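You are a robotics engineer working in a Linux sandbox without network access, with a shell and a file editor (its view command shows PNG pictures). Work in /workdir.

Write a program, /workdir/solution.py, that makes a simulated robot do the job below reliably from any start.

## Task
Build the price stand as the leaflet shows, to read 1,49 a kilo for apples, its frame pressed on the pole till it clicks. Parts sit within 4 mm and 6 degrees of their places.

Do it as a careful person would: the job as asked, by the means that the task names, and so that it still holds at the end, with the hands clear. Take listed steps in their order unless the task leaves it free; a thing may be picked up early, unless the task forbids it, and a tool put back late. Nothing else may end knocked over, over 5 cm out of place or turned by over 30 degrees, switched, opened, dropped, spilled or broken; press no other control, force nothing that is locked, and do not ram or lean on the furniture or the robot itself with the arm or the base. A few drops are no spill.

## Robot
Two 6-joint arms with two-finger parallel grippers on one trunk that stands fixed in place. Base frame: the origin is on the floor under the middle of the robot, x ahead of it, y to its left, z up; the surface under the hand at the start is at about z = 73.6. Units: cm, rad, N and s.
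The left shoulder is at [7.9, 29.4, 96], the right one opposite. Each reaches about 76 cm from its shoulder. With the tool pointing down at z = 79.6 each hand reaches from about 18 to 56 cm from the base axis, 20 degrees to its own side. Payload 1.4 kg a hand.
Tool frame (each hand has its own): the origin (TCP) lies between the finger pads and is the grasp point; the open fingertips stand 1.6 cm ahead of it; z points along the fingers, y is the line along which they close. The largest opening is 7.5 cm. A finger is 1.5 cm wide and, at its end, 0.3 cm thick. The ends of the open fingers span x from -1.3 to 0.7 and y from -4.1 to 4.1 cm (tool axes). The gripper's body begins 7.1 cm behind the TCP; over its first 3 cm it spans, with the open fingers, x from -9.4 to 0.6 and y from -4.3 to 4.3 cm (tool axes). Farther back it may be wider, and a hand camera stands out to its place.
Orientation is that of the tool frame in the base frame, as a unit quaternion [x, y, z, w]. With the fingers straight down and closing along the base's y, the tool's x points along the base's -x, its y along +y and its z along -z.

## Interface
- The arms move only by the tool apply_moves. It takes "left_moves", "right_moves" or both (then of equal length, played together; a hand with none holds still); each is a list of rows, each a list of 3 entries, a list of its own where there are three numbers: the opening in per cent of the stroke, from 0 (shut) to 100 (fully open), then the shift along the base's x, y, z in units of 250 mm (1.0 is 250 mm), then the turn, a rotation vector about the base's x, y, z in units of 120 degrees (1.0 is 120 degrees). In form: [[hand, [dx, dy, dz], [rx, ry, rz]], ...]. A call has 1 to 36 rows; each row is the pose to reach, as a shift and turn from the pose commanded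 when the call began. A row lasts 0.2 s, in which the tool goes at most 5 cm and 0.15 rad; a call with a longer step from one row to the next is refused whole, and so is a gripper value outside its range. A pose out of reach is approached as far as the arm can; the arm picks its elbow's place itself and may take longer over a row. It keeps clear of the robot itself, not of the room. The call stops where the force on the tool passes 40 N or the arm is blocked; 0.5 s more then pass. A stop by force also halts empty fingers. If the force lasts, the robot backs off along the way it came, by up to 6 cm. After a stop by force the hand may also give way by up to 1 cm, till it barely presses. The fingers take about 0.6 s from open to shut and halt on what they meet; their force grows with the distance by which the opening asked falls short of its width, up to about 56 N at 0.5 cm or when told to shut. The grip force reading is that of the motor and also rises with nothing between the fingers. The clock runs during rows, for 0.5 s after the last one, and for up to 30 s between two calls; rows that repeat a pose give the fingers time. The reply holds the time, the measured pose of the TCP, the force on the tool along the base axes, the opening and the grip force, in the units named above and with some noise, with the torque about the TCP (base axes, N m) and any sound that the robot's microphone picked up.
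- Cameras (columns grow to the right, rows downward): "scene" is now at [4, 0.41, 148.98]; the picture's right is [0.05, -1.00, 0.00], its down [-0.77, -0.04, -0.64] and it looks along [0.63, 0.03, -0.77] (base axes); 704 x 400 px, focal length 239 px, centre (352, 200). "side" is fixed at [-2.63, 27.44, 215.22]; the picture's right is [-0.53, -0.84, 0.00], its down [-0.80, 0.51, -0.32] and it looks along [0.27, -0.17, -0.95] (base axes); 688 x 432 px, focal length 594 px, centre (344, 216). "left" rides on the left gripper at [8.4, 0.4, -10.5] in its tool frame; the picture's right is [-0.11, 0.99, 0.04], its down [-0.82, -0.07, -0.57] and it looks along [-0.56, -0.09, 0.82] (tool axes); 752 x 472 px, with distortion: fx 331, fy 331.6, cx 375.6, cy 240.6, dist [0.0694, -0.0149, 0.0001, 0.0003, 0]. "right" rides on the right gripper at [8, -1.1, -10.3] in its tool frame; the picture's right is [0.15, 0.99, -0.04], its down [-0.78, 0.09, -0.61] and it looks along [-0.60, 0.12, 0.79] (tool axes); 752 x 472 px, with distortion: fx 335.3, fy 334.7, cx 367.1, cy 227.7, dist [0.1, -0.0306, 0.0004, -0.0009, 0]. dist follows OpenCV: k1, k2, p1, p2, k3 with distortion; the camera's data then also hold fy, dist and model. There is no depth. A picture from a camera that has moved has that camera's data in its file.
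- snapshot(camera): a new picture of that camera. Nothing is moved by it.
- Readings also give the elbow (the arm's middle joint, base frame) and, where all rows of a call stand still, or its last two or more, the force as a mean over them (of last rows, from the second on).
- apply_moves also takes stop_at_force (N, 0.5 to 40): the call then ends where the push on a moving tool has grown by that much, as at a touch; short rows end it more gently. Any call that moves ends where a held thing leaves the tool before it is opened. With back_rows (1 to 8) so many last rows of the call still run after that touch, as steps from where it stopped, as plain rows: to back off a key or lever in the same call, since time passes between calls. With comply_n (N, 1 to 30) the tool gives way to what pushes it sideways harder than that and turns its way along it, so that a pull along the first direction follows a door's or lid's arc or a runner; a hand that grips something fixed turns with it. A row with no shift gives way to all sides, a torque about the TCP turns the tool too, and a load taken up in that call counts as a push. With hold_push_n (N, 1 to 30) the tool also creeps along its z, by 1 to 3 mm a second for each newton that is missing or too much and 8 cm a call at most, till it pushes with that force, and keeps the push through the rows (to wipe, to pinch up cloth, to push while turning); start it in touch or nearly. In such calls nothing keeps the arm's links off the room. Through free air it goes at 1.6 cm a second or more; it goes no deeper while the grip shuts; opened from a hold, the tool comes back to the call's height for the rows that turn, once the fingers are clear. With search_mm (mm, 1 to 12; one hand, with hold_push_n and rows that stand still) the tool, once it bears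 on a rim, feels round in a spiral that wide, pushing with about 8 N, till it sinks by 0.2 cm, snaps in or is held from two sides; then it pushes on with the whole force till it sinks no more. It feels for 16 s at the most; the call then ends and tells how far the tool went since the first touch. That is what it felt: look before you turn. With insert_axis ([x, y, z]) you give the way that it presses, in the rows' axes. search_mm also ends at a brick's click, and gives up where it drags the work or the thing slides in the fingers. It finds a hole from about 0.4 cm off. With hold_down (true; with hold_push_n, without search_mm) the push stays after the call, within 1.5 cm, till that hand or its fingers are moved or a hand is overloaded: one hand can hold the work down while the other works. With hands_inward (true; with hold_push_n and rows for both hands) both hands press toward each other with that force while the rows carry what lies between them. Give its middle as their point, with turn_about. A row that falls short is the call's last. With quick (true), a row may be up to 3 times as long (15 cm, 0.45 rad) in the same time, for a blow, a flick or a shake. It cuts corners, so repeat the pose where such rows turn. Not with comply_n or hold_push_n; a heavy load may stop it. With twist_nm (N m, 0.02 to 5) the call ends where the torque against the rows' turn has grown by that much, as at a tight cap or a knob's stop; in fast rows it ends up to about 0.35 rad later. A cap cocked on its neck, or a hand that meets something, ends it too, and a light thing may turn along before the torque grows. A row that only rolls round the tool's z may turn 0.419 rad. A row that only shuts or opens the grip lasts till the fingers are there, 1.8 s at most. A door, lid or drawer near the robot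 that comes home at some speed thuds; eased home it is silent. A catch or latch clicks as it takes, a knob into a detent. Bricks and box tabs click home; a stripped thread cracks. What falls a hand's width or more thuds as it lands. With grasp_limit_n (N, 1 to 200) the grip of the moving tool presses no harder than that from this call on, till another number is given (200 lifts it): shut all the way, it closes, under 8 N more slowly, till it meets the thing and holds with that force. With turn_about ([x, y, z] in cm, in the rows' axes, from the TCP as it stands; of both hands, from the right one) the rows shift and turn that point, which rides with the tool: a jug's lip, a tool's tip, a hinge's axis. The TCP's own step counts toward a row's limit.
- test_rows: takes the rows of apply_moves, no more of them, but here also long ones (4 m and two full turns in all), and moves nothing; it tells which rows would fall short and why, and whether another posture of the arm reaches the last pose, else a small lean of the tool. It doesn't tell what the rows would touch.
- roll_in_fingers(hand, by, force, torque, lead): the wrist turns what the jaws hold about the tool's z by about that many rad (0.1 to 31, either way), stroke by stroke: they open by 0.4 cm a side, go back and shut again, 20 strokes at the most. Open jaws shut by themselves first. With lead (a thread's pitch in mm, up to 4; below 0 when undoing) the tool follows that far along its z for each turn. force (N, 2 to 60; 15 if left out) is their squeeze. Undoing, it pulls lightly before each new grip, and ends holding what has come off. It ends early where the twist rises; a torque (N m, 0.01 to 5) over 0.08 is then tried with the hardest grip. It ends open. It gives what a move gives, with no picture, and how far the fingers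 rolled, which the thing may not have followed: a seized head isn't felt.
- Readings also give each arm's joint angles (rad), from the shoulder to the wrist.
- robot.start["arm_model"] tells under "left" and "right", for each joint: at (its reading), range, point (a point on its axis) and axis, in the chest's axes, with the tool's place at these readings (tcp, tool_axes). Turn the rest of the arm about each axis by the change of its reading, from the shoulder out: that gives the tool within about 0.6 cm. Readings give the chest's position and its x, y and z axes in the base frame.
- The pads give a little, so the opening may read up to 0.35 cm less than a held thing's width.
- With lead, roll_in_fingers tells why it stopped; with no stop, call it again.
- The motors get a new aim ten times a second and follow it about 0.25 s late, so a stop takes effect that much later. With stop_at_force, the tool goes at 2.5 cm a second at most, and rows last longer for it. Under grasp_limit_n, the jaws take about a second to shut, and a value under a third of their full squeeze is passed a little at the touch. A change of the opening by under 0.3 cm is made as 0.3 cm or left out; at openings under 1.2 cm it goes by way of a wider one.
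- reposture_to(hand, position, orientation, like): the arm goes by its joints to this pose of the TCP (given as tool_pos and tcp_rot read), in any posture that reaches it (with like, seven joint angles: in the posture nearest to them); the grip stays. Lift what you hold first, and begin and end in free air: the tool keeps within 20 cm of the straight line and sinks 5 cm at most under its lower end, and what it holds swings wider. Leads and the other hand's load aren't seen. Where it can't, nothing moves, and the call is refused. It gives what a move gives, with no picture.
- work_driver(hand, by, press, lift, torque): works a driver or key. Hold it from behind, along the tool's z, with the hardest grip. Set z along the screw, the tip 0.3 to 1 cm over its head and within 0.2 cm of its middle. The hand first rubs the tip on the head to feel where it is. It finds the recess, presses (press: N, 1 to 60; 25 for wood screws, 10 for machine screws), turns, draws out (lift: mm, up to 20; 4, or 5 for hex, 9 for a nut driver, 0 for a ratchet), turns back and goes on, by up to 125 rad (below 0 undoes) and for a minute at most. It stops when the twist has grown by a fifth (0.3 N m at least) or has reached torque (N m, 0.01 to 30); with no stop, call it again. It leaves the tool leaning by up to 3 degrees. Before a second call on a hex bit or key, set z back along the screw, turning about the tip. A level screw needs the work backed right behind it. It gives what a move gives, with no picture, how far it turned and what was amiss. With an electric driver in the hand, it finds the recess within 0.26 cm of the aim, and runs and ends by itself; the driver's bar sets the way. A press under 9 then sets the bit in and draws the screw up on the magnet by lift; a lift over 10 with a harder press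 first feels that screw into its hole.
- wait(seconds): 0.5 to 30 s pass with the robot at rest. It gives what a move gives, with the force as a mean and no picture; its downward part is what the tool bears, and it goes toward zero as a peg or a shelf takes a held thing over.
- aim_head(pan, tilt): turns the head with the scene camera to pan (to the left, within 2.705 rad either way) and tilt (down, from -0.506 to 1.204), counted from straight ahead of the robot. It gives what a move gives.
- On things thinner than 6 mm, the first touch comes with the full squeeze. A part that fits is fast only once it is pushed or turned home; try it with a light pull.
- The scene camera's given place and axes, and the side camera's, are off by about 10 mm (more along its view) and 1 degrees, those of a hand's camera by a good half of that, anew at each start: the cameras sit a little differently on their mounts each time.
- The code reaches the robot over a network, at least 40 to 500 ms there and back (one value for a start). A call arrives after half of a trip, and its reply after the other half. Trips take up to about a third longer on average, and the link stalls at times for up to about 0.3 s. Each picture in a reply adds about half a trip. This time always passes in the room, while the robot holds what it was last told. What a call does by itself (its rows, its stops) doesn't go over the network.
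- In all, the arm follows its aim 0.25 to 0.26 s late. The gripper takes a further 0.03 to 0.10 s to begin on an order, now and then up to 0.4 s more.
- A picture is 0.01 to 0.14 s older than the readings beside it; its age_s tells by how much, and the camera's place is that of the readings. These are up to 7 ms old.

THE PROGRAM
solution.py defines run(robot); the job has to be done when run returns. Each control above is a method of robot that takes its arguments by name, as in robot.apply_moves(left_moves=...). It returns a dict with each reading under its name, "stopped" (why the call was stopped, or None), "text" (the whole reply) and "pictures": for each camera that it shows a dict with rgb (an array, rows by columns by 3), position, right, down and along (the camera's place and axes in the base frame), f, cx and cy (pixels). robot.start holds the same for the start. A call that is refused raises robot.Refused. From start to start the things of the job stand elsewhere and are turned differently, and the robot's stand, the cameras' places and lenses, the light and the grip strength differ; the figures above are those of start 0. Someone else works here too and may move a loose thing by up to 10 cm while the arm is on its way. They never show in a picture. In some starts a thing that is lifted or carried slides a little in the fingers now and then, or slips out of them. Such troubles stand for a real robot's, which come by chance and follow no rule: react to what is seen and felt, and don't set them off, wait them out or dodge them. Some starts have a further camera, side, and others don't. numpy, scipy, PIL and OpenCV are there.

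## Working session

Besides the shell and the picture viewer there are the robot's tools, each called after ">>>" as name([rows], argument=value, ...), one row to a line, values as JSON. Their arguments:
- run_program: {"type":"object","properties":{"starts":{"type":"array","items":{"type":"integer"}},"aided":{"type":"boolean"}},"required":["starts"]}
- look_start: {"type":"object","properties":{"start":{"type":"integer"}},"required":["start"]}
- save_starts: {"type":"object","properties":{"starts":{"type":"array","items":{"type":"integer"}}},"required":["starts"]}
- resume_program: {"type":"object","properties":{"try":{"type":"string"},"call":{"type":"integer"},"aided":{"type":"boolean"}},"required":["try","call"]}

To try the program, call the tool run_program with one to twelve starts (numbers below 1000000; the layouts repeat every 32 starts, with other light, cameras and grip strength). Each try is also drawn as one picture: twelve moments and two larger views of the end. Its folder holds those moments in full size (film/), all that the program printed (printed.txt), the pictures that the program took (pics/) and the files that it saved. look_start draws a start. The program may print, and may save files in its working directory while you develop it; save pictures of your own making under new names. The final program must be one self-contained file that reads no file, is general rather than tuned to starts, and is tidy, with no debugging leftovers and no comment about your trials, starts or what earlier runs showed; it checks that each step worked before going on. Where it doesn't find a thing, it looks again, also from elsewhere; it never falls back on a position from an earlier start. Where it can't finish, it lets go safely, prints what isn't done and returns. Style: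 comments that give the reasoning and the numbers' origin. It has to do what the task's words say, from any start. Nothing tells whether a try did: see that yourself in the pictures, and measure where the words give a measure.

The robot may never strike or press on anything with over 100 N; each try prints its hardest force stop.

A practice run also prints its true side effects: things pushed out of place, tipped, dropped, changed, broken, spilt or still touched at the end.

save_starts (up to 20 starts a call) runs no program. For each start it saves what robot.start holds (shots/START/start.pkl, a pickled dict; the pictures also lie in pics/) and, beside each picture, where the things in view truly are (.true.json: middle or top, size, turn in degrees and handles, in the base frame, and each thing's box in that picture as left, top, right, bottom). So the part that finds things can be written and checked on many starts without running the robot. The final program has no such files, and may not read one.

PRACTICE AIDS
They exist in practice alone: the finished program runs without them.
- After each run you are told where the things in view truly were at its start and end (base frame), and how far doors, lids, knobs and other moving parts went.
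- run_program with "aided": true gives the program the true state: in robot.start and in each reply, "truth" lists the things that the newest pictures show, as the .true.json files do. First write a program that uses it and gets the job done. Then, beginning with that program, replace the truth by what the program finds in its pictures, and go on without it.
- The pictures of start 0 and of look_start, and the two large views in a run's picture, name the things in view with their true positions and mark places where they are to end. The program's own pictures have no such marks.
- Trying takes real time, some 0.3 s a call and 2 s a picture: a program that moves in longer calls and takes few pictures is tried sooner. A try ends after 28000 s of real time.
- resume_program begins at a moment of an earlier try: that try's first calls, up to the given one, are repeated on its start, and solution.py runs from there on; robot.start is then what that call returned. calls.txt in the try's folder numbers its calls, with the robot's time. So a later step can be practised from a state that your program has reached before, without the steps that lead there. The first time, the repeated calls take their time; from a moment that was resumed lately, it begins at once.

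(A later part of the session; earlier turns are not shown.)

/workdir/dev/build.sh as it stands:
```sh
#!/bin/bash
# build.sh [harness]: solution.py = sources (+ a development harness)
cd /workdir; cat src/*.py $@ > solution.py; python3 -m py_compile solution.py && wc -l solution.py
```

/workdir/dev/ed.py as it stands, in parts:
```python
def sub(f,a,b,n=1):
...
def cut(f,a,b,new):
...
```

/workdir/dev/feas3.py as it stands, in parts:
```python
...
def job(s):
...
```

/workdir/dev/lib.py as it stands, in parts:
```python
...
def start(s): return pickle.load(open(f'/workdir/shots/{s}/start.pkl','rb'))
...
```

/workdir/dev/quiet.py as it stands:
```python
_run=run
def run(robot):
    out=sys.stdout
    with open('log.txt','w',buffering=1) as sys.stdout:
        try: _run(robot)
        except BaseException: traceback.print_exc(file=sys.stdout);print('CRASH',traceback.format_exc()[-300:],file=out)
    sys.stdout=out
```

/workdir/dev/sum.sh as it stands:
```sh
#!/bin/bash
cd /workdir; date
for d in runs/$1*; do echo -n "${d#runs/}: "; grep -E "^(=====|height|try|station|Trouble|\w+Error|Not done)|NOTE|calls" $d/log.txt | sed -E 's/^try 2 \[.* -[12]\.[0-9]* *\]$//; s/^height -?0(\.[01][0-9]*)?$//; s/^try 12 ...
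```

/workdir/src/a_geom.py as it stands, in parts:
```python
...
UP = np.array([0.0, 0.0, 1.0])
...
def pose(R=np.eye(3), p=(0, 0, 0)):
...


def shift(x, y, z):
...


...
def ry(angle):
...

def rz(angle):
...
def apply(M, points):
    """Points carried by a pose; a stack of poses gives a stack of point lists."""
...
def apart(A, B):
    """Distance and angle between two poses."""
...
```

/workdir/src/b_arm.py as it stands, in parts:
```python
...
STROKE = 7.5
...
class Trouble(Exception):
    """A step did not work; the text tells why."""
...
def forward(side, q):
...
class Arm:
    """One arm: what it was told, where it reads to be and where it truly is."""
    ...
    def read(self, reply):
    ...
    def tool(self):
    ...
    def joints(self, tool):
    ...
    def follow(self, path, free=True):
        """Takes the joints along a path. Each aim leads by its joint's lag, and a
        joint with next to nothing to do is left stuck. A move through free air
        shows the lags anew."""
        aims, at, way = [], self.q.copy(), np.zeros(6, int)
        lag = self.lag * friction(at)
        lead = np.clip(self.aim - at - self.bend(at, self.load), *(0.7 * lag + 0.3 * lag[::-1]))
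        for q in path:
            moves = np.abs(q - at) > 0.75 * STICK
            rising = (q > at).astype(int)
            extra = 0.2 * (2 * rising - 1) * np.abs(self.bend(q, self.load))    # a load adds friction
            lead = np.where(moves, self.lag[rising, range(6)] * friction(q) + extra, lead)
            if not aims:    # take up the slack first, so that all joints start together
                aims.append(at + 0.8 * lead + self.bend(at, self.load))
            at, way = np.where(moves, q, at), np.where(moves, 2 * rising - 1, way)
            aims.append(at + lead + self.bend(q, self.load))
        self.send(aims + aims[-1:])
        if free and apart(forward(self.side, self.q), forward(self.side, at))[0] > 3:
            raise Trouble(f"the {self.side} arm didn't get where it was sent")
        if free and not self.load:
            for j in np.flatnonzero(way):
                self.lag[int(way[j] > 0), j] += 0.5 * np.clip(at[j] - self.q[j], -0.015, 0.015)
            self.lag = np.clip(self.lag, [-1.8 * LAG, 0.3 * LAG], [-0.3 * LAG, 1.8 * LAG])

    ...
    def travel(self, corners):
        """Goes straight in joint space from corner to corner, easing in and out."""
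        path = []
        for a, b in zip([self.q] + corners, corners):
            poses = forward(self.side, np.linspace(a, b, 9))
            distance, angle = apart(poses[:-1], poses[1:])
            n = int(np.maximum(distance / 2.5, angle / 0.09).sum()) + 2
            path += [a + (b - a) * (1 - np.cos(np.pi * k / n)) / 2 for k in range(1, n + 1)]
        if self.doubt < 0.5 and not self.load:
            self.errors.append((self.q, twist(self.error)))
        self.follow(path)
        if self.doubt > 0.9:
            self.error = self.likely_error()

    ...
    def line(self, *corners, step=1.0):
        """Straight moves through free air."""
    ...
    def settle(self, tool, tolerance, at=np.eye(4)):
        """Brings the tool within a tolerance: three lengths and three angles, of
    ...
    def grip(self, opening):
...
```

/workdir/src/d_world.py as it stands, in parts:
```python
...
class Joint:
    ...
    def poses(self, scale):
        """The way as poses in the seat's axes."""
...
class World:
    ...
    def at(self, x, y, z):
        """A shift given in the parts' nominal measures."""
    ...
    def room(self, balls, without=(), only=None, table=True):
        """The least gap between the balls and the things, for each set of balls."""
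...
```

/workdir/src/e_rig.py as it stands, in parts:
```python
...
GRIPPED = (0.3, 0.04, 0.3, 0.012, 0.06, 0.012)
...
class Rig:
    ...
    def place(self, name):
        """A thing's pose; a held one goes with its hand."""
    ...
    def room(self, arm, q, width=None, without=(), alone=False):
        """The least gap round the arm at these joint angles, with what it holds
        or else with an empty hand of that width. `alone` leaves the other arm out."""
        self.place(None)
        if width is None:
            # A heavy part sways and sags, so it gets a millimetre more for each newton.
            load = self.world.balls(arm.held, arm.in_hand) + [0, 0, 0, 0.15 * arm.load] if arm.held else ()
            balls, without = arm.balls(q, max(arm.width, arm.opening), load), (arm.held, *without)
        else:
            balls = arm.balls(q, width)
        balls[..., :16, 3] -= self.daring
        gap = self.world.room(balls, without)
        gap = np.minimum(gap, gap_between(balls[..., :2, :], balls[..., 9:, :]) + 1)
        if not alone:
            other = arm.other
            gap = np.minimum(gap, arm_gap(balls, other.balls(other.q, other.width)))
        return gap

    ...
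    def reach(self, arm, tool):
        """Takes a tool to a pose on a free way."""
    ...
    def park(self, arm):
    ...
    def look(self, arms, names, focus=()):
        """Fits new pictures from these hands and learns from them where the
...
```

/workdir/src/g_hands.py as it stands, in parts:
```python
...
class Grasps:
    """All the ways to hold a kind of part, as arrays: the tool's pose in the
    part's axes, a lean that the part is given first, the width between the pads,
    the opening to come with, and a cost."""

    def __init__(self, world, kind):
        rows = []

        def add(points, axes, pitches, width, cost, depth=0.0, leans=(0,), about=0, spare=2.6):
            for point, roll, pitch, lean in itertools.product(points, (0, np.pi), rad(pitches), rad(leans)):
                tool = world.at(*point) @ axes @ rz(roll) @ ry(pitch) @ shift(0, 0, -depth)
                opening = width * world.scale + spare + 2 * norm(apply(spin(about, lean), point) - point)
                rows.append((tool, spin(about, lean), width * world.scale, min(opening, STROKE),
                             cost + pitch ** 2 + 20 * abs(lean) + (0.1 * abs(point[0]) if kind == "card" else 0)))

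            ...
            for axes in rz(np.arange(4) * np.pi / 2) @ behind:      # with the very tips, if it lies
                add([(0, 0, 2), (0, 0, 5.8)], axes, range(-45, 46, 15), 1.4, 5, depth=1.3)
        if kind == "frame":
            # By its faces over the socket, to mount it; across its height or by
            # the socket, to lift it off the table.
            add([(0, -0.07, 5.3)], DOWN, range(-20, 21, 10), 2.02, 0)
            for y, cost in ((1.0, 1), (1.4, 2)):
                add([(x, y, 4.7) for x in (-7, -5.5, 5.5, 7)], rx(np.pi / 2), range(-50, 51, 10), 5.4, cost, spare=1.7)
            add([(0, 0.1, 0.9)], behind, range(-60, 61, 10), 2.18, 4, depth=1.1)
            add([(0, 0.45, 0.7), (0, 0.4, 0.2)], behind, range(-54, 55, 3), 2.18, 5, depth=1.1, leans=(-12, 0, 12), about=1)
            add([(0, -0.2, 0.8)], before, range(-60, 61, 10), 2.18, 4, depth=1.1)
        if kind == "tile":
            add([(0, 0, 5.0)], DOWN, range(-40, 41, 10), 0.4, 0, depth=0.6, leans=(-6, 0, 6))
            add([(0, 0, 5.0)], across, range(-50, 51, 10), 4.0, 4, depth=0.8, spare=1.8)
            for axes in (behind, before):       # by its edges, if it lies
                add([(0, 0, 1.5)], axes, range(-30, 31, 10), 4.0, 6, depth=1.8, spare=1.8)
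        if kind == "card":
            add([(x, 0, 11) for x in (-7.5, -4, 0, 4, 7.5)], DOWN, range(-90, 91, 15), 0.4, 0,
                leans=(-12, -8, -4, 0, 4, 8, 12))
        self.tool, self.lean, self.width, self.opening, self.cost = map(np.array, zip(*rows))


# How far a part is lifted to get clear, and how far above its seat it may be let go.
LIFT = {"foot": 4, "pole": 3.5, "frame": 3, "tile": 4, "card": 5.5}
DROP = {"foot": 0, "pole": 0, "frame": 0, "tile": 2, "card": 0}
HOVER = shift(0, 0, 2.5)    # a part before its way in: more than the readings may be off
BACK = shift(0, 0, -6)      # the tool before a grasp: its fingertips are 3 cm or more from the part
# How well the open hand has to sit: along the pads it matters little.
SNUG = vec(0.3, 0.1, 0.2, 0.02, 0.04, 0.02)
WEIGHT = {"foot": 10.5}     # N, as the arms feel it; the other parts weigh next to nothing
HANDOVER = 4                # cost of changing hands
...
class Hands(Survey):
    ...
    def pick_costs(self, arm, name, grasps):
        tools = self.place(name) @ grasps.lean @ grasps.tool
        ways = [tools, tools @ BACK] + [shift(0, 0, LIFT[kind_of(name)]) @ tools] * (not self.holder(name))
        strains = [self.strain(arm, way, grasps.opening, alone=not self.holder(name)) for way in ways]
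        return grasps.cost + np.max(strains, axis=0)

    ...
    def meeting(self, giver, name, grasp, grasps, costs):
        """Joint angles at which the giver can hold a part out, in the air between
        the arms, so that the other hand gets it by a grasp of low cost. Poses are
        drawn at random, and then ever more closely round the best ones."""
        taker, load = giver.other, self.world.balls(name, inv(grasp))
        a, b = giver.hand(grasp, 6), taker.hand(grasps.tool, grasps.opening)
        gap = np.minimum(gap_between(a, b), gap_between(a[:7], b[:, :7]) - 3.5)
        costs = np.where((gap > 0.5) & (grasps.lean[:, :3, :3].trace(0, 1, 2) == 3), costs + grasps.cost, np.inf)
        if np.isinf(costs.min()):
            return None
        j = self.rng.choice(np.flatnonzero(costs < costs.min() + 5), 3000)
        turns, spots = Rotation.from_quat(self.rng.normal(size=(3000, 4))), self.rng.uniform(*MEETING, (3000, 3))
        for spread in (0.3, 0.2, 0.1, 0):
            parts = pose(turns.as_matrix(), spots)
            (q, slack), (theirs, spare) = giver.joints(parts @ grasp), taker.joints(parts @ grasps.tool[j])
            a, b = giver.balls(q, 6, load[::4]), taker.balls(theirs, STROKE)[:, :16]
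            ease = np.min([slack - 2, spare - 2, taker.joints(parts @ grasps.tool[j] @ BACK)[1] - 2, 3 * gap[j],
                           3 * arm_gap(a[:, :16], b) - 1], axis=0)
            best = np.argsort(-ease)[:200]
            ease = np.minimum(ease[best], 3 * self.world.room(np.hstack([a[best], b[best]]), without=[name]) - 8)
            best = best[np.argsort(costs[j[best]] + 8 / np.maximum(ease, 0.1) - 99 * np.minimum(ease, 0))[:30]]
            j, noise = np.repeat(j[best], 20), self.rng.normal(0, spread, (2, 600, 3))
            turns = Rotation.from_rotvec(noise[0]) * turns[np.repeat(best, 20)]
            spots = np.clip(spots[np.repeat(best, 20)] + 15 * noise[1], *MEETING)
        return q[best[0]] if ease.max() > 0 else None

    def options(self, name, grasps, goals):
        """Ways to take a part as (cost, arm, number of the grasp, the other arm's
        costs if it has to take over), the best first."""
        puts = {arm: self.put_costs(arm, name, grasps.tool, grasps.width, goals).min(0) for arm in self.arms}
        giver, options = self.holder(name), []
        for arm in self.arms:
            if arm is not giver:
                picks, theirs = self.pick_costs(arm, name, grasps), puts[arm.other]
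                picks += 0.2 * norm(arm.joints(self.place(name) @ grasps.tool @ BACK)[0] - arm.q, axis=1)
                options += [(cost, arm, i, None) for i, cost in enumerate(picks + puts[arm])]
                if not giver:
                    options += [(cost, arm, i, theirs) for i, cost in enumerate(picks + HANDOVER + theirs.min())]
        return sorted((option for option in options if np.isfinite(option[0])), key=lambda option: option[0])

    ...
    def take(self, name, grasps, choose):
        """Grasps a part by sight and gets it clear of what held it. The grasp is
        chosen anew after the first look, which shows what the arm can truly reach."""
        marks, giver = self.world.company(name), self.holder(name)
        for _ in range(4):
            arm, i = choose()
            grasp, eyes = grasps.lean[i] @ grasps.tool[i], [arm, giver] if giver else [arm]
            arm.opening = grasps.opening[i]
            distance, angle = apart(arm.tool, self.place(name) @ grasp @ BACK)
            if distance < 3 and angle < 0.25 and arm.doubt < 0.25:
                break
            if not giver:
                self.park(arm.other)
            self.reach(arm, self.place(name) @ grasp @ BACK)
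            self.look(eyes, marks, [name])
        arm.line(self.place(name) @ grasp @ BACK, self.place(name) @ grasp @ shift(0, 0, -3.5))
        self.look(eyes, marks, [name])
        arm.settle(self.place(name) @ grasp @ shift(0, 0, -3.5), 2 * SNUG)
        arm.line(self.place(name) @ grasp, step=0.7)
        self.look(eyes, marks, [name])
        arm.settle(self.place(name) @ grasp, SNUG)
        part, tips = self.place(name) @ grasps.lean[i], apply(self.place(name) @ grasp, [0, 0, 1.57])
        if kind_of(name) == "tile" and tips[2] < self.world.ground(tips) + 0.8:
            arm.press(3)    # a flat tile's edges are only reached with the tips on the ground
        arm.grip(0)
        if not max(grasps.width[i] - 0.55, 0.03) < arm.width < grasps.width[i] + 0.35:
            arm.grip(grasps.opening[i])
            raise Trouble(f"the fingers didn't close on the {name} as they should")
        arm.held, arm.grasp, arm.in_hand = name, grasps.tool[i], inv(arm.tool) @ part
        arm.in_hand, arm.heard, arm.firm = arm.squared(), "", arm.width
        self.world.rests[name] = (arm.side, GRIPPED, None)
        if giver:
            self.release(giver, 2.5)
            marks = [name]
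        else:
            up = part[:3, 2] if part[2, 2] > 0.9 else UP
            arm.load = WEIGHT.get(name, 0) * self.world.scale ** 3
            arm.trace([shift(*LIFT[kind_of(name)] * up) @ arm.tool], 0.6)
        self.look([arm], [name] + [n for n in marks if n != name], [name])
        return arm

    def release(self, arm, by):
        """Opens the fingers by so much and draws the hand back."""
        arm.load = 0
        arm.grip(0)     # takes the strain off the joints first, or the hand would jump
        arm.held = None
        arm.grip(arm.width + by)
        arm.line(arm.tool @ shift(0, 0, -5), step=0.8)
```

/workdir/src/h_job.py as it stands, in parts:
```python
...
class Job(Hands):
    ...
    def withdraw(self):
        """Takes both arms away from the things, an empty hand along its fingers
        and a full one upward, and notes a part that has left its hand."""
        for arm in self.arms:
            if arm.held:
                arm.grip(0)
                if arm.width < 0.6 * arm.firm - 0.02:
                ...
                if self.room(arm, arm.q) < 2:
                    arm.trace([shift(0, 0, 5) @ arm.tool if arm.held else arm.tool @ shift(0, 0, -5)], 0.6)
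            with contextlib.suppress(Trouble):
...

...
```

```bash
cd /workdir && cat > /tmp/e.py <<'E'
exec(open('/workdir/dev/ed.py').read())
sub('b_arm.py','if free and not self.load:','if free and self.load < 3:')
sub('b_arm.py','if self.doubt < 0.5 and not self.load:','if self.doubt < 0.5 and self.load < 3:')
sub('g_hands.py','''WEIGHT = {"foot": 10.5}     # N, as the arms feel it; the other parts weigh next to nothing''','''WEIGHT = {"foot": 10.5, "frame": 1.6, "card": 1.0}     # N, as the arms feel it; the rest weighs next to nothing''')
sub('g_hands.py','''            arm.load = WEIGHT.get(name, 0) * self.world.scale ** 3
''','')
sub('g_hands.py','''        self.world.rests[name] = (arm.side, GRIPPED, None)
''','''        self.world.rests[name], arm.load = (arm.side, GRIPPED, None), WEIGHT.get(name, 0) * self.world.scale ** 3
''')
sub('e_rig.py','balls[..., :16, 3] -= self.daring','balls[..., :14, 3] -= self.daring')
# approach direction
sub('g_hands.py','''the opening to come with, and a cost."""''','''the opening to come with, the side to come from in the tool's axes, and a cost."""''')
sub('g_hands.py','''leans=(0,), about=0, spare=2.6):''','''leans=(0,), about=0, spare=2.6, plumb=False):''')
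sub('g_hands.py','''min(opening, STROKE),
''','''min(opening, STROKE), apply(ry(-pitch * plumb), -UP),
''')
sub('g_hands.py','self.opening, self.cost = map','self.opening, self.away, self.cost = map')
sub('g_hands.py','''            add([(0, 0.1, 0.9)], behind, range(-60, 61, 10), 2.18, 4, depth=1.1)
''','''            add([(0, 0.1, 0.9)], behind, range(-60, 61, 10), 2.18, 4, depth=1.1, plumb=True)
''')
sub('g_hands.py','''depth=1.1, leans=(-12, 0, 12), about=1)''','''depth=1.1, plumb=True,
                leans=(-12, 0, 12), about=1)''')
sub('g_hands.py','''before, range(-60, 61, 10), 2.18, 4, depth=1.1)''','''before, range(-60, 61, 10), 2.18, 4, depth=1.1, plumb=True)''')
sub('g_hands.py','''zip(*rows))
''','''zip(*rows))

    def back(self, distance=6):
        """The shifts to where the tool waits; at 6 cm its fingertips are 3 cm or
        more from the part."""
        return pose(p=distance * self.away)
''')
sub('g_hands.py','''BACK = shift(0, 0, -6)      # the tool before a grasp: its fingertips are 3 cm or more from the part''','''BACK = shift(0, 0, -5)      # the tool after it has let go''')
sub('g_hands.py','ways = [tools, tools @ BACK]','ways = [tools, tools @ grasps.back(3), tools @ grasps.back()]')
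sub('g_hands.py','grasps.tool[j] @ BACK)','grasps.tool[j] @ grasps.back()[j])')
sub('g_hands.py','grasps.tool @ BACK)[0]','grasps.tool @ grasps.back())[0]')
cut('g_hands.py','''            grasp, eyes = grasps.lean[i]''','''        arm.line(self.place(name) @ grasp, step''','''            grasp, eyes = grasps.lean[i] @ grasps.tool[i], [arm, giver] if giver else [arm]
            arm.opening, far, near = grasps.opening[i], grasp @ grasps.back()[i], grasp @ grasps.back(3.5)[i]
            distance, angle = apart(arm.tool, self.place(name) @ far)
            if distance < 3 and angle < 0.25 and arm.doubt < 0.25:
                break
            if not giver:
                self.park(arm.other)
            self.reach(arm, self.place(name) @ far)
            self.look(eyes, marks, [name])
        arm.line(self.place(name) @ far, self.place(name) @ near)
        self.look(eyes, marks, [name])
        arm.settle(self.place(name) @ near, 2 * SNUG)
''')
sub('g_hands.py','arm.tool @ shift(0, 0, -5), step','arm.tool @ BACK, step')
sub('h_job.py','arm.tool @ shift(0, 0, -5)]','arm.tool @ BACK]')
E
python3 /tmp/e.py; dev/build.sh dev/harness.py dev/quiet.py; grep -n BACK src/*.py; cat dev/feas3.py; cat dev/truthworld.py
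```

```text
2178 solution.py
src/g_hands.py:59:BACK = shift(0, 0, -5)      # the tool after it has let go
src/g_hands.py:83:            costs.append(np.max([self.strain(arm, way, widths + 1.4) for way in (high, low, low @ BACK)], axis=0))
src/g_hands.py:197:        arm.line(arm.tool @ BACK, step=0.8)
src/h_job.py:184:                    arm.trace([shift(0, 0, 5) @ arm.tool if arm.held else arm.tool @ BACK], 0.6)
exec(open('dev/lib.py').read())
def job(s):
    g=Job(Fake(start(s)));T=truth(s);w=g.world=truth_world(T,SC[s])
    if 'leaflet' in T: t=T['leaflet'];w.poses['leaflet']=shift(*t['centre'][:2],w.table)@rz(rad(t['yaw']))@shift(0,-4.6,0)@rx(rad(-19))
    for n in list(w.poses): w.settle(n,w.poses[n])
    for b in g.arms: b.q=PARKED[b.side].copy()
    return g
if __name__=='__main__':
  for s,n in((11,'frame'),(12,'frame'),(16,'frame'),(24,'frame'),(19,'pole')):
    g=job(s);w=g.world;w.poses['foot']=shift(33,-3,w.table)@rz(-.8)
    if n=='frame': w.poses['pole']=w.poses['foot']@w.at(0,0,.8)
    G=Grasps(w,n);a=g.left;tools=w.poses[n]@G.lean@G.tool;S=[];R=[]
    for way in (tools,tools@BACK,shift(0,0,3)@tools):
        q,sl=a.joints(way);S.append(sl);R.append(g.room(a,q,G.opening,alone=True))
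    S,R=np.array(S),np.array(R);m=np.minimum(S.min(0),3*R.min(0))
    for i in np.argsort(-m)[:4]: print(s,n,G.tool[i][:3,3],'z',tools[i][:3,2],'x',tools[i][:3,0],'slack',S[:,i],'room',R[:,i])
def truth_world(T,s):
    w=World(s,T['price stand foot']['foot_top_z'][0]);tp=lambda t:shift(*t['centre'][:2],t['foot_top_z'][0])@rz(rad(t['yaw']))
    for k,n in(('price stand foot','foot'),('square pole','pole'),('apple card','card'),('parts board','board'),('tile rack','rack')):
        if k in T: w.poses[n]=tp(T[k])
    for k,t in T.items():
        if k.endswith(' tile'): w.poses['tile '+k.split()[-2]]=tp(t)
    if 'price frame' in T:
        t=T['price frame'];w.poses['frame']=shift(*t['centre'])@rz(rad(t['yaw']))@rx(np.pi/2)@w.at(0,0,-3.7)
    return w
```

```bash
cd /workdir && cat > /tmp/a.py <<'E'
exec(open('dev/feas3.py').read().split("if __name__")[0])
for s,dx in((11,0),(11,-4),(11,-8),(11,1),(12,0),(16,0),(24,0)):
    n='frame';g=job(s);w=g.world;w.poses['foot']=shift(33,-3,w.table)@rz(-.8);w.poses['pole']=w.poses['foot']@w.at(0,0,.8);w.poses[n]=shift(dx,0,0)@w.poses[n]
    G=Grasps(w,n);a=g.left
    for g.daring in (0,.5,1):
        c=g.pick_costs(a,n,G)
        if np.isfinite(c.min()):break
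    i=np.argmin(c);t=w.poses[n]@G.lean[i]@G.tool[i];ways=np.array([t,t@G.back()[i],shift(0,0,3)@t]);q,sl=a.joints(ways)
    print(s,dx,g.daring,np.isfinite(c).sum(),'%.1f'%c[i],G.tool[i][:3,3],'z',t[:3,2],'slack',sl,'room',g.room(a,q,G.opening[i],alone=True))
E
python3 /tmp/a.py
```

```text
11 0 0 17 6.6 [-0.    1.16 -0.58] z [ 0.71  0.04 -0.71] slack [3.59 3.15 3.46] room [0.83 3.25 2.13]
11 -4 0 10 7.1 [-0.    1.36  0.08] z [ 0.54  0.03 -0.84] slack [2.35 1.6  2.06] room [0.47 0.52 0.52]
11 -8 1 0 inf [ 0.   -0.07  5.13] z [-0.96  0.29 -0.  ] slack [-35.12 -40.69 -34.45] room [-3.56 -3.39 -3.16]
11 1 0 12 6.7 [-0.    1.16 -0.58] z [ 0.71  0.04 -0.71] slack [2.59 2.16 2.47] room [0.83 4.25 2.13]
12 0 0 4 7.3 [-0.    1.44 -0.19] z [ 0.36  0.01 -0.93] slack [1.74 0.88 1.4 ] room [0.32 2.23 0.58]
16 0 0 4 6.8 [-0.    1.52  0.04] z [ 0.16 -0.01 -0.99] slack [4.59 3.59 4.18] room [0.3  1.84 0.38]
24 0 0 37 6.0 [-0.    0.94  0.19] z [ 0.64  0.02 -0.77] slack [8.15 7.67 8.01] room [0.31 4.51 1.73]
```

```bash
cd /workdir && cat > dev/x_drop.py <<'E'
# development only: the hand lets go of a part on its way, to exercise the recovery
_travel=Arm.travel;DROPPED=set()
def travel(self,corners):
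    k=int(abs(self.robot.start['left_tool_pos'][0])*100+abs(self.robot.start['right_tool_pos'][1])*100+.5)
    targets=[['pole','tile nine'],['tile one'],['pole','tile kilo'],['tile four']][k%4]
    if self.held in targets and self.held not in DROPPED:
        DROPPED.add(self.held);d=corners[0]-self.q;L=apart(forward(self.side,self.q),forward(self.side,corners[0]))[0]
        _travel(self,[self.q+d*min(1,(3+k%7)/max(L,.1))]);self.grip(3);self.grip(0);print('Trouble with the DROP:',self.held)
        raise Trouble('dropped on purpose')
    _travel(self,corners)
Arm.travel=travel
E
dev/build.sh dev/harness.py dev/x_drop.py dev/quiet.py
```

```text
2189 solution.py
```

>>> run_program(starts=[217,218,219,220,221,222,223,203])

```text
start 217: the program ran to its end; ended at 566 s after 228 calls; force stops 0; side effects: none; picture: runs/041_start217/film.png
truly, at the start (base frame, cm): price stand foot middle [40.7, 9.7, 76.0], turned -117.0 degrees; square pole middle [52.5, 23.0, 79.5], turned 160.0 degrees; figure one tile middle [38.8, -28.0, 78.2], turned -84.0 degrees; figure four tile middle [46.2, -27.2, 78.2], turned -84.0 degrees; figure nine tile middle [37.3, -14.4, 78.2], turned -84.0 degrees; kilo tile middle [44.7, -13.6, 78.2], turned -84.0 degrees; apple card middle [60.9, 34.6, 81.3], turned -108.0 degrees; price frame middle [34.0, 47.2, 75.5], turned 100.0 degrees; figure seven tile middle [38.1, -21.2, 78.2], turned -84.0 degrees; figure six tile middle [45.4, -20.4, 78.2], turned -84.0 degrees; tile rack middle [41.7, -20.8, 75.8], turned -84.0 degrees; parts board middle [55.9, 33.2, 76.1], turned -108.0 degrees
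truly, at the end (base frame, cm): price stand foot middle [32.1, 5.8, 76.0], turned -65.0 degrees; square pole middle [32.0, 5.9, 79.3], turned 115.0 degrees; figure one tile middle [28.7, 11.9, 87.1], turned -65.0 degrees; figure four tile middle [30.5, 7.9, 87.3], turned -65.0 degrees; figure nine tile middle [40.3, -15.2, 75.6], turned 4.0 degrees; kilo tile middle [44.8, -13.6, 78.2], turned -84.0 degrees; apple card middle [60.9, 34.6, 81.3], turned -108.0 degrees; price frame middle [31.9, 6.0, 85.4], turned -65.0 degrees; figure seven tile middle [38.0, -21.2, 78.2], turned -84.0 degrees

start 218: the program ran to its end; ended at 648 s after 260 calls; force stops 0; side effects: price kilo on the floor; picture: runs/041_start218/film.png
truly, at the start (base frame, cm): price stand foot middle [34.3, -1.9, 76.4], turned -10.0 degrees; square pole middle [52.3, 16.7, 79.9], turned 71.0 degrees; figure one tile middle [29.5, -28.6, 78.6], turned -94.0 degrees; figure four tile middle [36.8, -29.1, 78.6], turned -94.0 degrees; figure nine tile middle [30.5, -15.0, 78.6], turned -94.0 degrees; kilo tile middle [37.8, -15.5, 78.6], turned -94.0 degrees; apple card middle [58.4, 26.6, 81.7], turned -101.0 degrees; price frame middle [34.3, 20.8, 75.9], turned -35.0 degrees; figure seven tile middle [30.0, -21.8, 78.6], turned -94.0 degrees; figure six tile middle [37.3, -22.3, 78.6], turned -94.0 degrees; tile rack middle [33.6, -22.0, 76.2], turned -94.0 degrees; leaflet middle [65.9, -16.0, 88.2], turned -92.0 degrees; parts board middle [53.7, 24.7, 76.5], turned -101.0 degrees
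truly, at the end (base frame, cm): price stand foot middle [26.4, -0.1, 76.4], turned -11.0 degrees; square pole middle [26.3, -0.1, 79.7], turned -11.0 degrees; figure one tile middle [19.6, 0.7, 87.5], turned -11.0 degrees; figure four tile middle [23.9, -0.1, 87.6], turned -11.0 degrees; figure nine tile middle [36.0, -39.9, 76.0], turned 50.0 degrees; kilo tile middle [3.2, -63.3, 1.1], turned 102.0 degrees; apple card middle [58.4, 26.6, 81.7], turned -101.0 degrees; price frame middle [26.2, -0.1, 85.8], turned -11.0 degrees; figure six tile middle [24.1, -37.9, 76.8], turned -127.0 degrees; tile rack middle [36.2, -39.8, 76.2], turned -131.0 degrees; figure seven tile middle [37.5, -26.7, 75.6], turned -104.0 degrees

start 219: the program ran to its end; ended at 189 s after 71 calls; force stops 0; side effects: none; picture: runs/041_start219/film.png
truly, at the start (base frame, cm): price stand foot middle [57.8, 8.3, 76.2], turned 93.0 degrees; square pole middle [52.2, 20.1, 79.7], turned 105.0 degrees; figure one tile middle [47.0, -27.9, 78.4], turned -85.0 degrees; figure four tile middle [54.3, -27.2, 78.4], turned -85.0 degrees; figure nine tile middle [45.7, -14.3, 78.4], turned -85.0 degrees; kilo tile middle [53.0, -13.6, 78.4], turned -85.0 degrees; apple card middle [53.1, 34.3, 81.6], turned -76.0 degrees; price frame middle [40.2, 40.1, 76.6], turned -22.0 degrees; parts board middle [49.6, 30.5, 76.3], turned -76.0 degrees; figure seven tile middle [46.3, -21.1, 78.4], turned -85.0 degrees; tile rack middle [50.0, -20.8, 76.0], turned -85.0 degrees; figure six tile middle [53.6, -20.4, 78.4], turned -85.0 degrees
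truly, at the end (base frame, cm): price stand foot middle [29.1, -2.8, 76.2], turned -44.0 degrees; square pole middle [45.8, 22.1, 76.3], turned -18.0 degrees; figure one tile middle [47.0, -27.9, 78.4], turned -85.0 degrees; figure four tile middle [54.3, -27.2, 78.4], turned -85.0 degrees; figure nine tile middle [45.7, -14.3, 78.4], turned -85.0 degrees; kilo tile middle [53.0, -13.6, 78.4], turned -85.0 degrees; apple card middle [53.1, 34.3, 81.6], turned -76.0 degrees; price frame middle [40.2, 40.1, 76.6], turned -22.0 degrees; parts board middle [49.6, 30.5, 76.3], turned -76.0 degrees

start 220: the program ran to its end; ended at 552 s after 189 calls; force stops 0; side effects: none; picture: runs/041_start220/film.png
truly, at the start (base frame, cm): price stand foot middle [37.5, 8.4, 75.1], turned 11.0 degrees; square pole middle [41.3, 20.2, 78.6], turned 69.0 degrees; figure one tile middle [49.3, -28.9, 77.3], turned -46.0 degrees; figure four tile middle [54.5, -23.9, 77.3], turned -46.0 degrees; figure nine tile middle [39.9, -19.3, 77.3], turned -46.0 degrees; kilo tile middle [45.1, -14.3, 77.3], turned -46.0 degrees; apple card middle [50.0, 31.1, 80.4], turned -111.0 degrees; price frame middle [37.3, 36.4, 75.3], turned 11.0 degrees; figure seven tile middle [44.6, -24.1, 77.3], turned -46.0 degrees; figure six tile middle [49.8, -19.1, 77.3], turned -46.0 degrees; tile rack middle [47.2, -21.6, 74.9], turned -46.0 degrees; parts board middle [45.1, 30.0, 75.2], turned -111.0 degrees; leaflet middle [67.7, 12.1, 86.9], turned -89.0 degrees
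truly, at the end (base frame, cm): price stand foot middle [29.7, 4.0, 75.1], turned 44.0 degrees; square pole middle [29.7, 4.0, 78.4], turned 44.0 degrees; figure one tile middle [61.4, -35.9, 75.5], turned -39.0 degrees; figure four tile middle [54.6, -23.7, 77.3], turned -46.0 degrees; figure nine tile middle [40.0, -19.3, 77.3], turned -46.0 degrees; kilo tile middle [45.2, -14.2, 77.3], turned -46.0 degrees; apple card middle [50.0, 31.1, 80.4], turned -111.0 degrees; price frame middle [29.7, 4.0, 84.4], turned -46.0 degrees; parts board middle [45.1, 30.0, 75.2], turned -111.0 degrees; figure seven tile middle [44.7, -24.1, 77.3], turned -46.0 degrees

start 221: the program ran to its end; ended at 464 s after 171 calls; force stops 0; side effects: none; picture: runs/041_start221/film.png
truly, at the start (base frame, cm): price stand foot middle [41.4, -11.5, 75.3], turned -19.0 degrees; square pole middle [48.9, 9.4, 79.0], turned 106.0 degrees; figure one tile middle [45.3, -39.4, 77.6], turned -42.0 degrees; figure four tile middle [50.6, -33.6, 77.6], turned -42.0 degrees; figure nine tile middle [34.3, -29.8, 77.6], turned -42.0 degrees; kilo tile middle [39.9, -23.6, 77.6], turned -42.0 degrees; apple card middle [51.3, 24.4, 81.0], turned -82.0 degrees; price frame middle [38.3, 23.9, 75.5], turned 42.0 degrees; figure seven tile middle [39.7, -34.7, 77.6], turned -42.0 degrees; figure six tile middle [45.3, -28.5, 77.6], turned -42.0 degrees; tile rack middle [42.5, -31.6, 75.1], turned -42.0 degrees; parts board middle [47.2, 20.8, 75.4], turned -82.0 degrees
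truly, at the end (base frame, cm): price stand foot middle [30.6, -5.0, 75.3], turned -114.0 degrees; square pole middle [30.6, -5.0, 78.8], turned 65.0 degrees; figure one tile middle [49.0, -37.4, 74.9], turned -103.0 degrees; figure four tile middle [50.8, -33.4, 77.6], turned -42.0 degrees; figure nine tile middle [34.3, -29.8, 77.6], turned -42.0 degrees; kilo tile middle [39.9, -23.6, 77.6], turned -42.0 degrees; apple card middle [51.3, 24.4, 81.0], turned -82.0 degrees; price frame middle [30.6, -5.0, 85.3], turned -24.0 degrees; figure seven tile middle [39.7, -34.7, 77.6], turned -42.0 degrees; tile rack middle [42.5, -31.6, 75.1], turned -42.0 degrees; figure six tile middle [45.3, -28.5, 77.6], turned -42.0 degrees

start 222: the program ran to its end; ended at 857 s after 371 calls; force stops 0; side effects: none; picture: runs/041_start222/film.png
truly, at the start (base frame, cm): price stand foot middle [48.9, 5.4, 76.6], turned -101.0 degrees; square pole middle [57.9, 24.0, 80.4], turned 105.0 degrees; figure one tile middle [45.8, -26.8, 78.9], turned -71.0 degrees; figure four tile middle [53.4, -24.1, 78.9], turned -71.0 degrees; figure nine tile middle [40.9, -12.7, 78.9], turned -71.0 degrees; kilo tile middle [48.8, -9.9, 78.9], turned -71.0 degrees; apple card middle [60.5, 39.3, 82.4], turned -82.0 degrees; price frame middle [46.4, 27.8, 76.7], turned -20.0 degrees; figure seven tile middle [43.4, -19.7, 78.9], turned -71.0 degrees; tile rack middle [47.2, -18.4, 76.3], turned -71.0 degrees; figure six tile middle [51.2, -17.0, 78.9], turned -71.0 degrees; parts board middle [56.3, 35.6, 76.7], turned -82.0 degrees
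truly, at the end (base frame, cm): price stand foot middle [27.6, 5.3, 76.6], turned 155.0 degrees; square pole middle [27.6, 5.3, 80.2], turned -25.0 degrees; figure one tile middle [20.9, 7.8, 88.9], turned -25.0 degrees; figure four tile middle [25.2, 5.9, 88.9], turned -25.0 degrees; figure nine tile middle [29.5, 3.9, 88.9], turned -25.0 degrees; kilo tile middle [33.8, 1.8, 88.9], turned -25.0 degrees; apple card middle [27.8, 5.6, 92.4], turned -25.0 degrees; price frame middle [27.6, 5.3, 86.8], turned -25.0 degrees; figure seven tile middle [43.3, -19.7, 78.9], turned -71.0 degrees; parts board middle [55.8, 35.5, 76.7], turned -83.0 degrees

start 223: the program ran to its end; ended at 897 s after 363 calls; force stops 0; side effects: none; picture: runs/041_start223/film.png
truly, at the start (base frame, cm): price stand foot middle [58.0, -5.4, 75.6], turned 124.0 degrees; square pole middle [55.2, 16.5, 79.5], turned 106.0 degrees; figure one tile middle [47.3, -35.4, 78.0], turned -88.0 degrees; figure four tile middle [55.4, -35.2, 78.0], turned -88.0 degrees; figure nine tile middle [46.8, -20.5, 78.0], turned -88.0 degrees; kilo tile middle [55.1, -20.2, 78.0], turned -88.0 degrees; apple card middle [53.6, 32.0, 81.5], turned -67.0 degrees; price frame middle [40.8, 16.8, 75.7], turned 56.0 degrees; figure seven tile middle [47.1, -27.9, 78.0], turned -88.0 degrees; tile rack middle [51.1, -27.8, 75.4], turned -88.0 degrees; figure six tile middle [55.4, -27.7, 78.0], turned -88.0 degrees; parts board middle [50.6, 27.3, 75.8], turned -67.0 degrees
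truly, at the end (base frame, cm): price stand foot middle [27.0, -7.3, 75.6], turned -135.0 degrees; square pole middle [27.0, -7.3, 79.3], turned -43.0 degrees; figure one tile middle [21.4, -2.8, 88.1], turned -43.0 degrees; figure four tile middle [24.9, -6.0, 88.1], turned -43.0 degrees; figure nine tile middle [28.4, -9.3, 88.1], turned -43.0 degrees; kilo tile middle [31.9, -12.6, 88.1], turned -43.0 degrees; apple card middle [27.3, -7.1, 91.5], turned -43.0 degrees; price frame middle [27.0, -7.3, 86.0], turned -43.0 degrees; figure seven tile middle [47.3, -28.0, 78.0], turned -88.0 degrees

start 203: the program ran to its end; ended at 215 s after 73 calls; force stops 0; side effects: none; picture: runs/041_start203/film.png
truly, at the start (base frame, cm): price stand foot middle [51.1, 1.1, 75.6], turned 175.0 degrees; square pole middle [45.7, 14.6, 79.2], turned -81.0 degrees; figure one tile middle [40.0, -31.7, 77.9], turned -78.0 degrees; figure four tile middle [47.6, -30.1, 77.9], turned -78.0 degrees; figure nine tile middle [44.7, -16.5, 77.9], turned -78.0 degrees; kilo tile middle [38.1, -16.8, 77.9], turned -72.0 degrees; apple card middle [49.9, 28.4, 81.1], turned -89.0 degrees; price frame middle [73.9, 31.8, 75.2], turned 93.0 degrees; figure seven tile middle [38.6, -24.9, 77.9], turned -78.0 degrees; figure six tile middle [46.2, -23.3, 77.9], turned -78.0 degrees; tile rack middle [42.5, -24.0, 75.5], turned -78.0 degrees; parts board middle [45.6, 25.5, 75.7], turned -89.0 degrees
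truly, at the end (base frame, cm): price stand foot middle [31.7, 0.9, 75.6], turned 135.0 degrees; square pole middle [46.7, 8.6, 74.8], turned 56.0 degrees; figure one tile middle [40.0, -31.7, 77.9], turned -78.0 degrees; figure four tile middle [47.6, -30.1, 77.9], turned -78.0 degrees; figure nine tile middle [44.7, -16.5, 77.9], turned -78.0 degrees; kilo tile middle [38.1, -16.8, 77.9], turned -72.0 degrees; apple card middle [49.9, 28.4, 81.1], turned -89.0 degrees; price frame middle [73.9, 31.8, 75.2], turned 93.0 degrees; figure seven tile middle [38.6, -24.9, 77.9], turned -78.0 degrees; parts board middle [45.6, 25.5, 75.7], turned -89.0 degrees
```

```bash
cd /workdir; ls; ls src dev; wc -l src/*.py; cat dev/build.sh; cat dev/x_drop.py; dev/sum.sh 041
```

```text
__pycache__
dev
pics
runs
shots
solution.py
src
start0
tab.py
tab2.py
dev:
AB
an_joint.py
an_probe.py
armshape.py
bad.py
base0.py
base1.py
bias.py
build.sh
bundle.py
crop.py
ed.py
err.py
err2.py
feas.py
feas2.py
feas3.py
fing0.py
fing1.py
fing2.py
geo.py
geo_board.py
geo_foot.py
geo_frame.py
harness.py
ins.sh
kin.py
ks.py
lg.sh
lib.py
mont.py
qual.py
quiet.py
replay.py
resume.txt
rp.py
scales.json
showdata.py
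src_old
stiff.py
sum.sh
sv0.py
sv1.py
sv2.py
sv3.py
sv4.py
sv5.py
sv6.py
top.py
truthworld.py
x_1.py
x_2.py
x_3.py
x_4.py
x_5.py
x_6.py
x_7.py
x_8.py
x_data.py
x_drop.py
x_probe.py

src:
a_geom.py
b_arm.py
c_vision.py
d_world.py
e_rig.py
f_survey.py
g_hands.py
h_job.py
   115 src/a_geom.py
   301 src/b_arm.py
   367 src/c_vision.py
   247 src/d_world.py
   238 src/e_rig.py
   337 src/f_survey.py
   197 src/g_hands.py
   255 src/h_job.py
  2057 total
#!/bin/bash
# build.sh [harness]: solution.py = sources (+ a development harness)
cd /workdir; cat src/*.py $@ > solution.py; python3 -m py_compile solution.py && wc -l solution.py
# development only: the hand lets go of a part on its way, to exercise the recovery
_travel=Arm.travel;DROPPED=set()
def travel(self,corners):
    k=int(abs(self.robot.start['left_tool_pos'][0])*100+abs(self.robot.start['right_tool_pos'][1])*100+.5)
    targets=[['pole','tile nine'],['tile one'],['pole','tile kilo'],['tile four']][k%4]
    if self.held in targets and self.held not in DROPPED:
        DROPPED.add(self.held);d=corners[0]-self.q;L=apart(forward(self.side,self.q),forward(self.side,corners[0]))[0]
        _travel(self,[self.q+d*min(1,(3+k%7)/max(L,.1))]);self.grip(3);self.grip(0);print('Trouble with the DROP:',self.held)
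        raise Trouble('dropped on purpose')
    _travel(self,corners)
Arm.travel=travel
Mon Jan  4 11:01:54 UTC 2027
041_start203: |su |fo |po Trouble with the DROP: pole ! dropped on purpose |po ! no hand can reach the pole |po ! no hand can reach the pole |po ! no hand can reach the pole |po ! no hand can reach the pole Not done: pole, frame, tile one, tile four, tile nine, tile kilo, card, check time 262 calls 73 
041_start217: |su |fo |po Trouble with the DROP: pole ! dropped on purpose |po |fr |on |fo |ni Trouble with the DROP: tile nine ! dropped on purpose |ni ! no hand can reach the tile nine |ni ! no hand can reach the tile nine |ni ! no hand can reach the tile nine |ni ! no hand can reach the tile nine Not done: tile nine, tile kilo, card, check time 735 calls 228 
041_start218: |su |fo ! the foot can't be seen where expected |fo |po Trouble with the DROP: pole ! dropped on purpose |po ! the pole can't be seen where expected |po |fr |on |fo |ni  [211] ['heard: thud'] Trouble with the DROP: tile nine ! dropped on purpose |ni ! the tile nine can't be seen where expected |ni ! the tile nine can't be seen where expected |ni  [241] ['heard: thud, thud, thud, thud'] ! the tile nine can't be seen where expected |ni ! the tile nine can't be seen where expected Not done: tile nine, tile kilo, card, check time 842 calls 260 
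041_start219: |su |fo |po Trouble with the DROP: pole ! dropped on purpose |po ! no hand can reach the pole |po ! no hand can reach the pole |po ! no hand can reach the pole |po ! no hand can reach the pole Not done: pole, frame, tile one, tile four, tile nine, tile kilo, card, check time 235 calls 71 
041_start220: |su |fo |po |fr |on Trouble with the DROP: tile one ! dropped on purpose |on ! the tile one can't be found |on ! the tile one can't be found |on ! the tile one can't be found |on ! the tile one can't be found Not done: tile one, tile four, tile nine, tile kilo, card, check time 645 calls 189 
041_start221: |su |fo |po |fr |on Trouble with the DROP: tile one ! dropped on purpose |on ! no hand can reach the tile one |on ! no hand can reach the tile one |on ! no hand can reach the tile one |on ! no hand can reach the tile one Not done: tile one, tile four, tile nine, tile kilo, card, check time 558 calls 171 
041_start222: |su |fo |po |fr try 2 [-0.23 0.45 0.02] |on Trouble with the DROP: tile one ! dropped on purpose |on |fo |ni try 2 [-0.55 0.04 -0.09] |ki |ca ! no hand can reach the card |ca |ch time 1075 calls 371 
041_start223: |su |fo |po |fr try 2 [0.08 0.19 0. ] try 17 |on  [146] ['heard: thud'] Trouble with the DROP: tile one ! dropped on purpose |on |fo |ni |ki |ca |ch time 1105 calls 363 
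```

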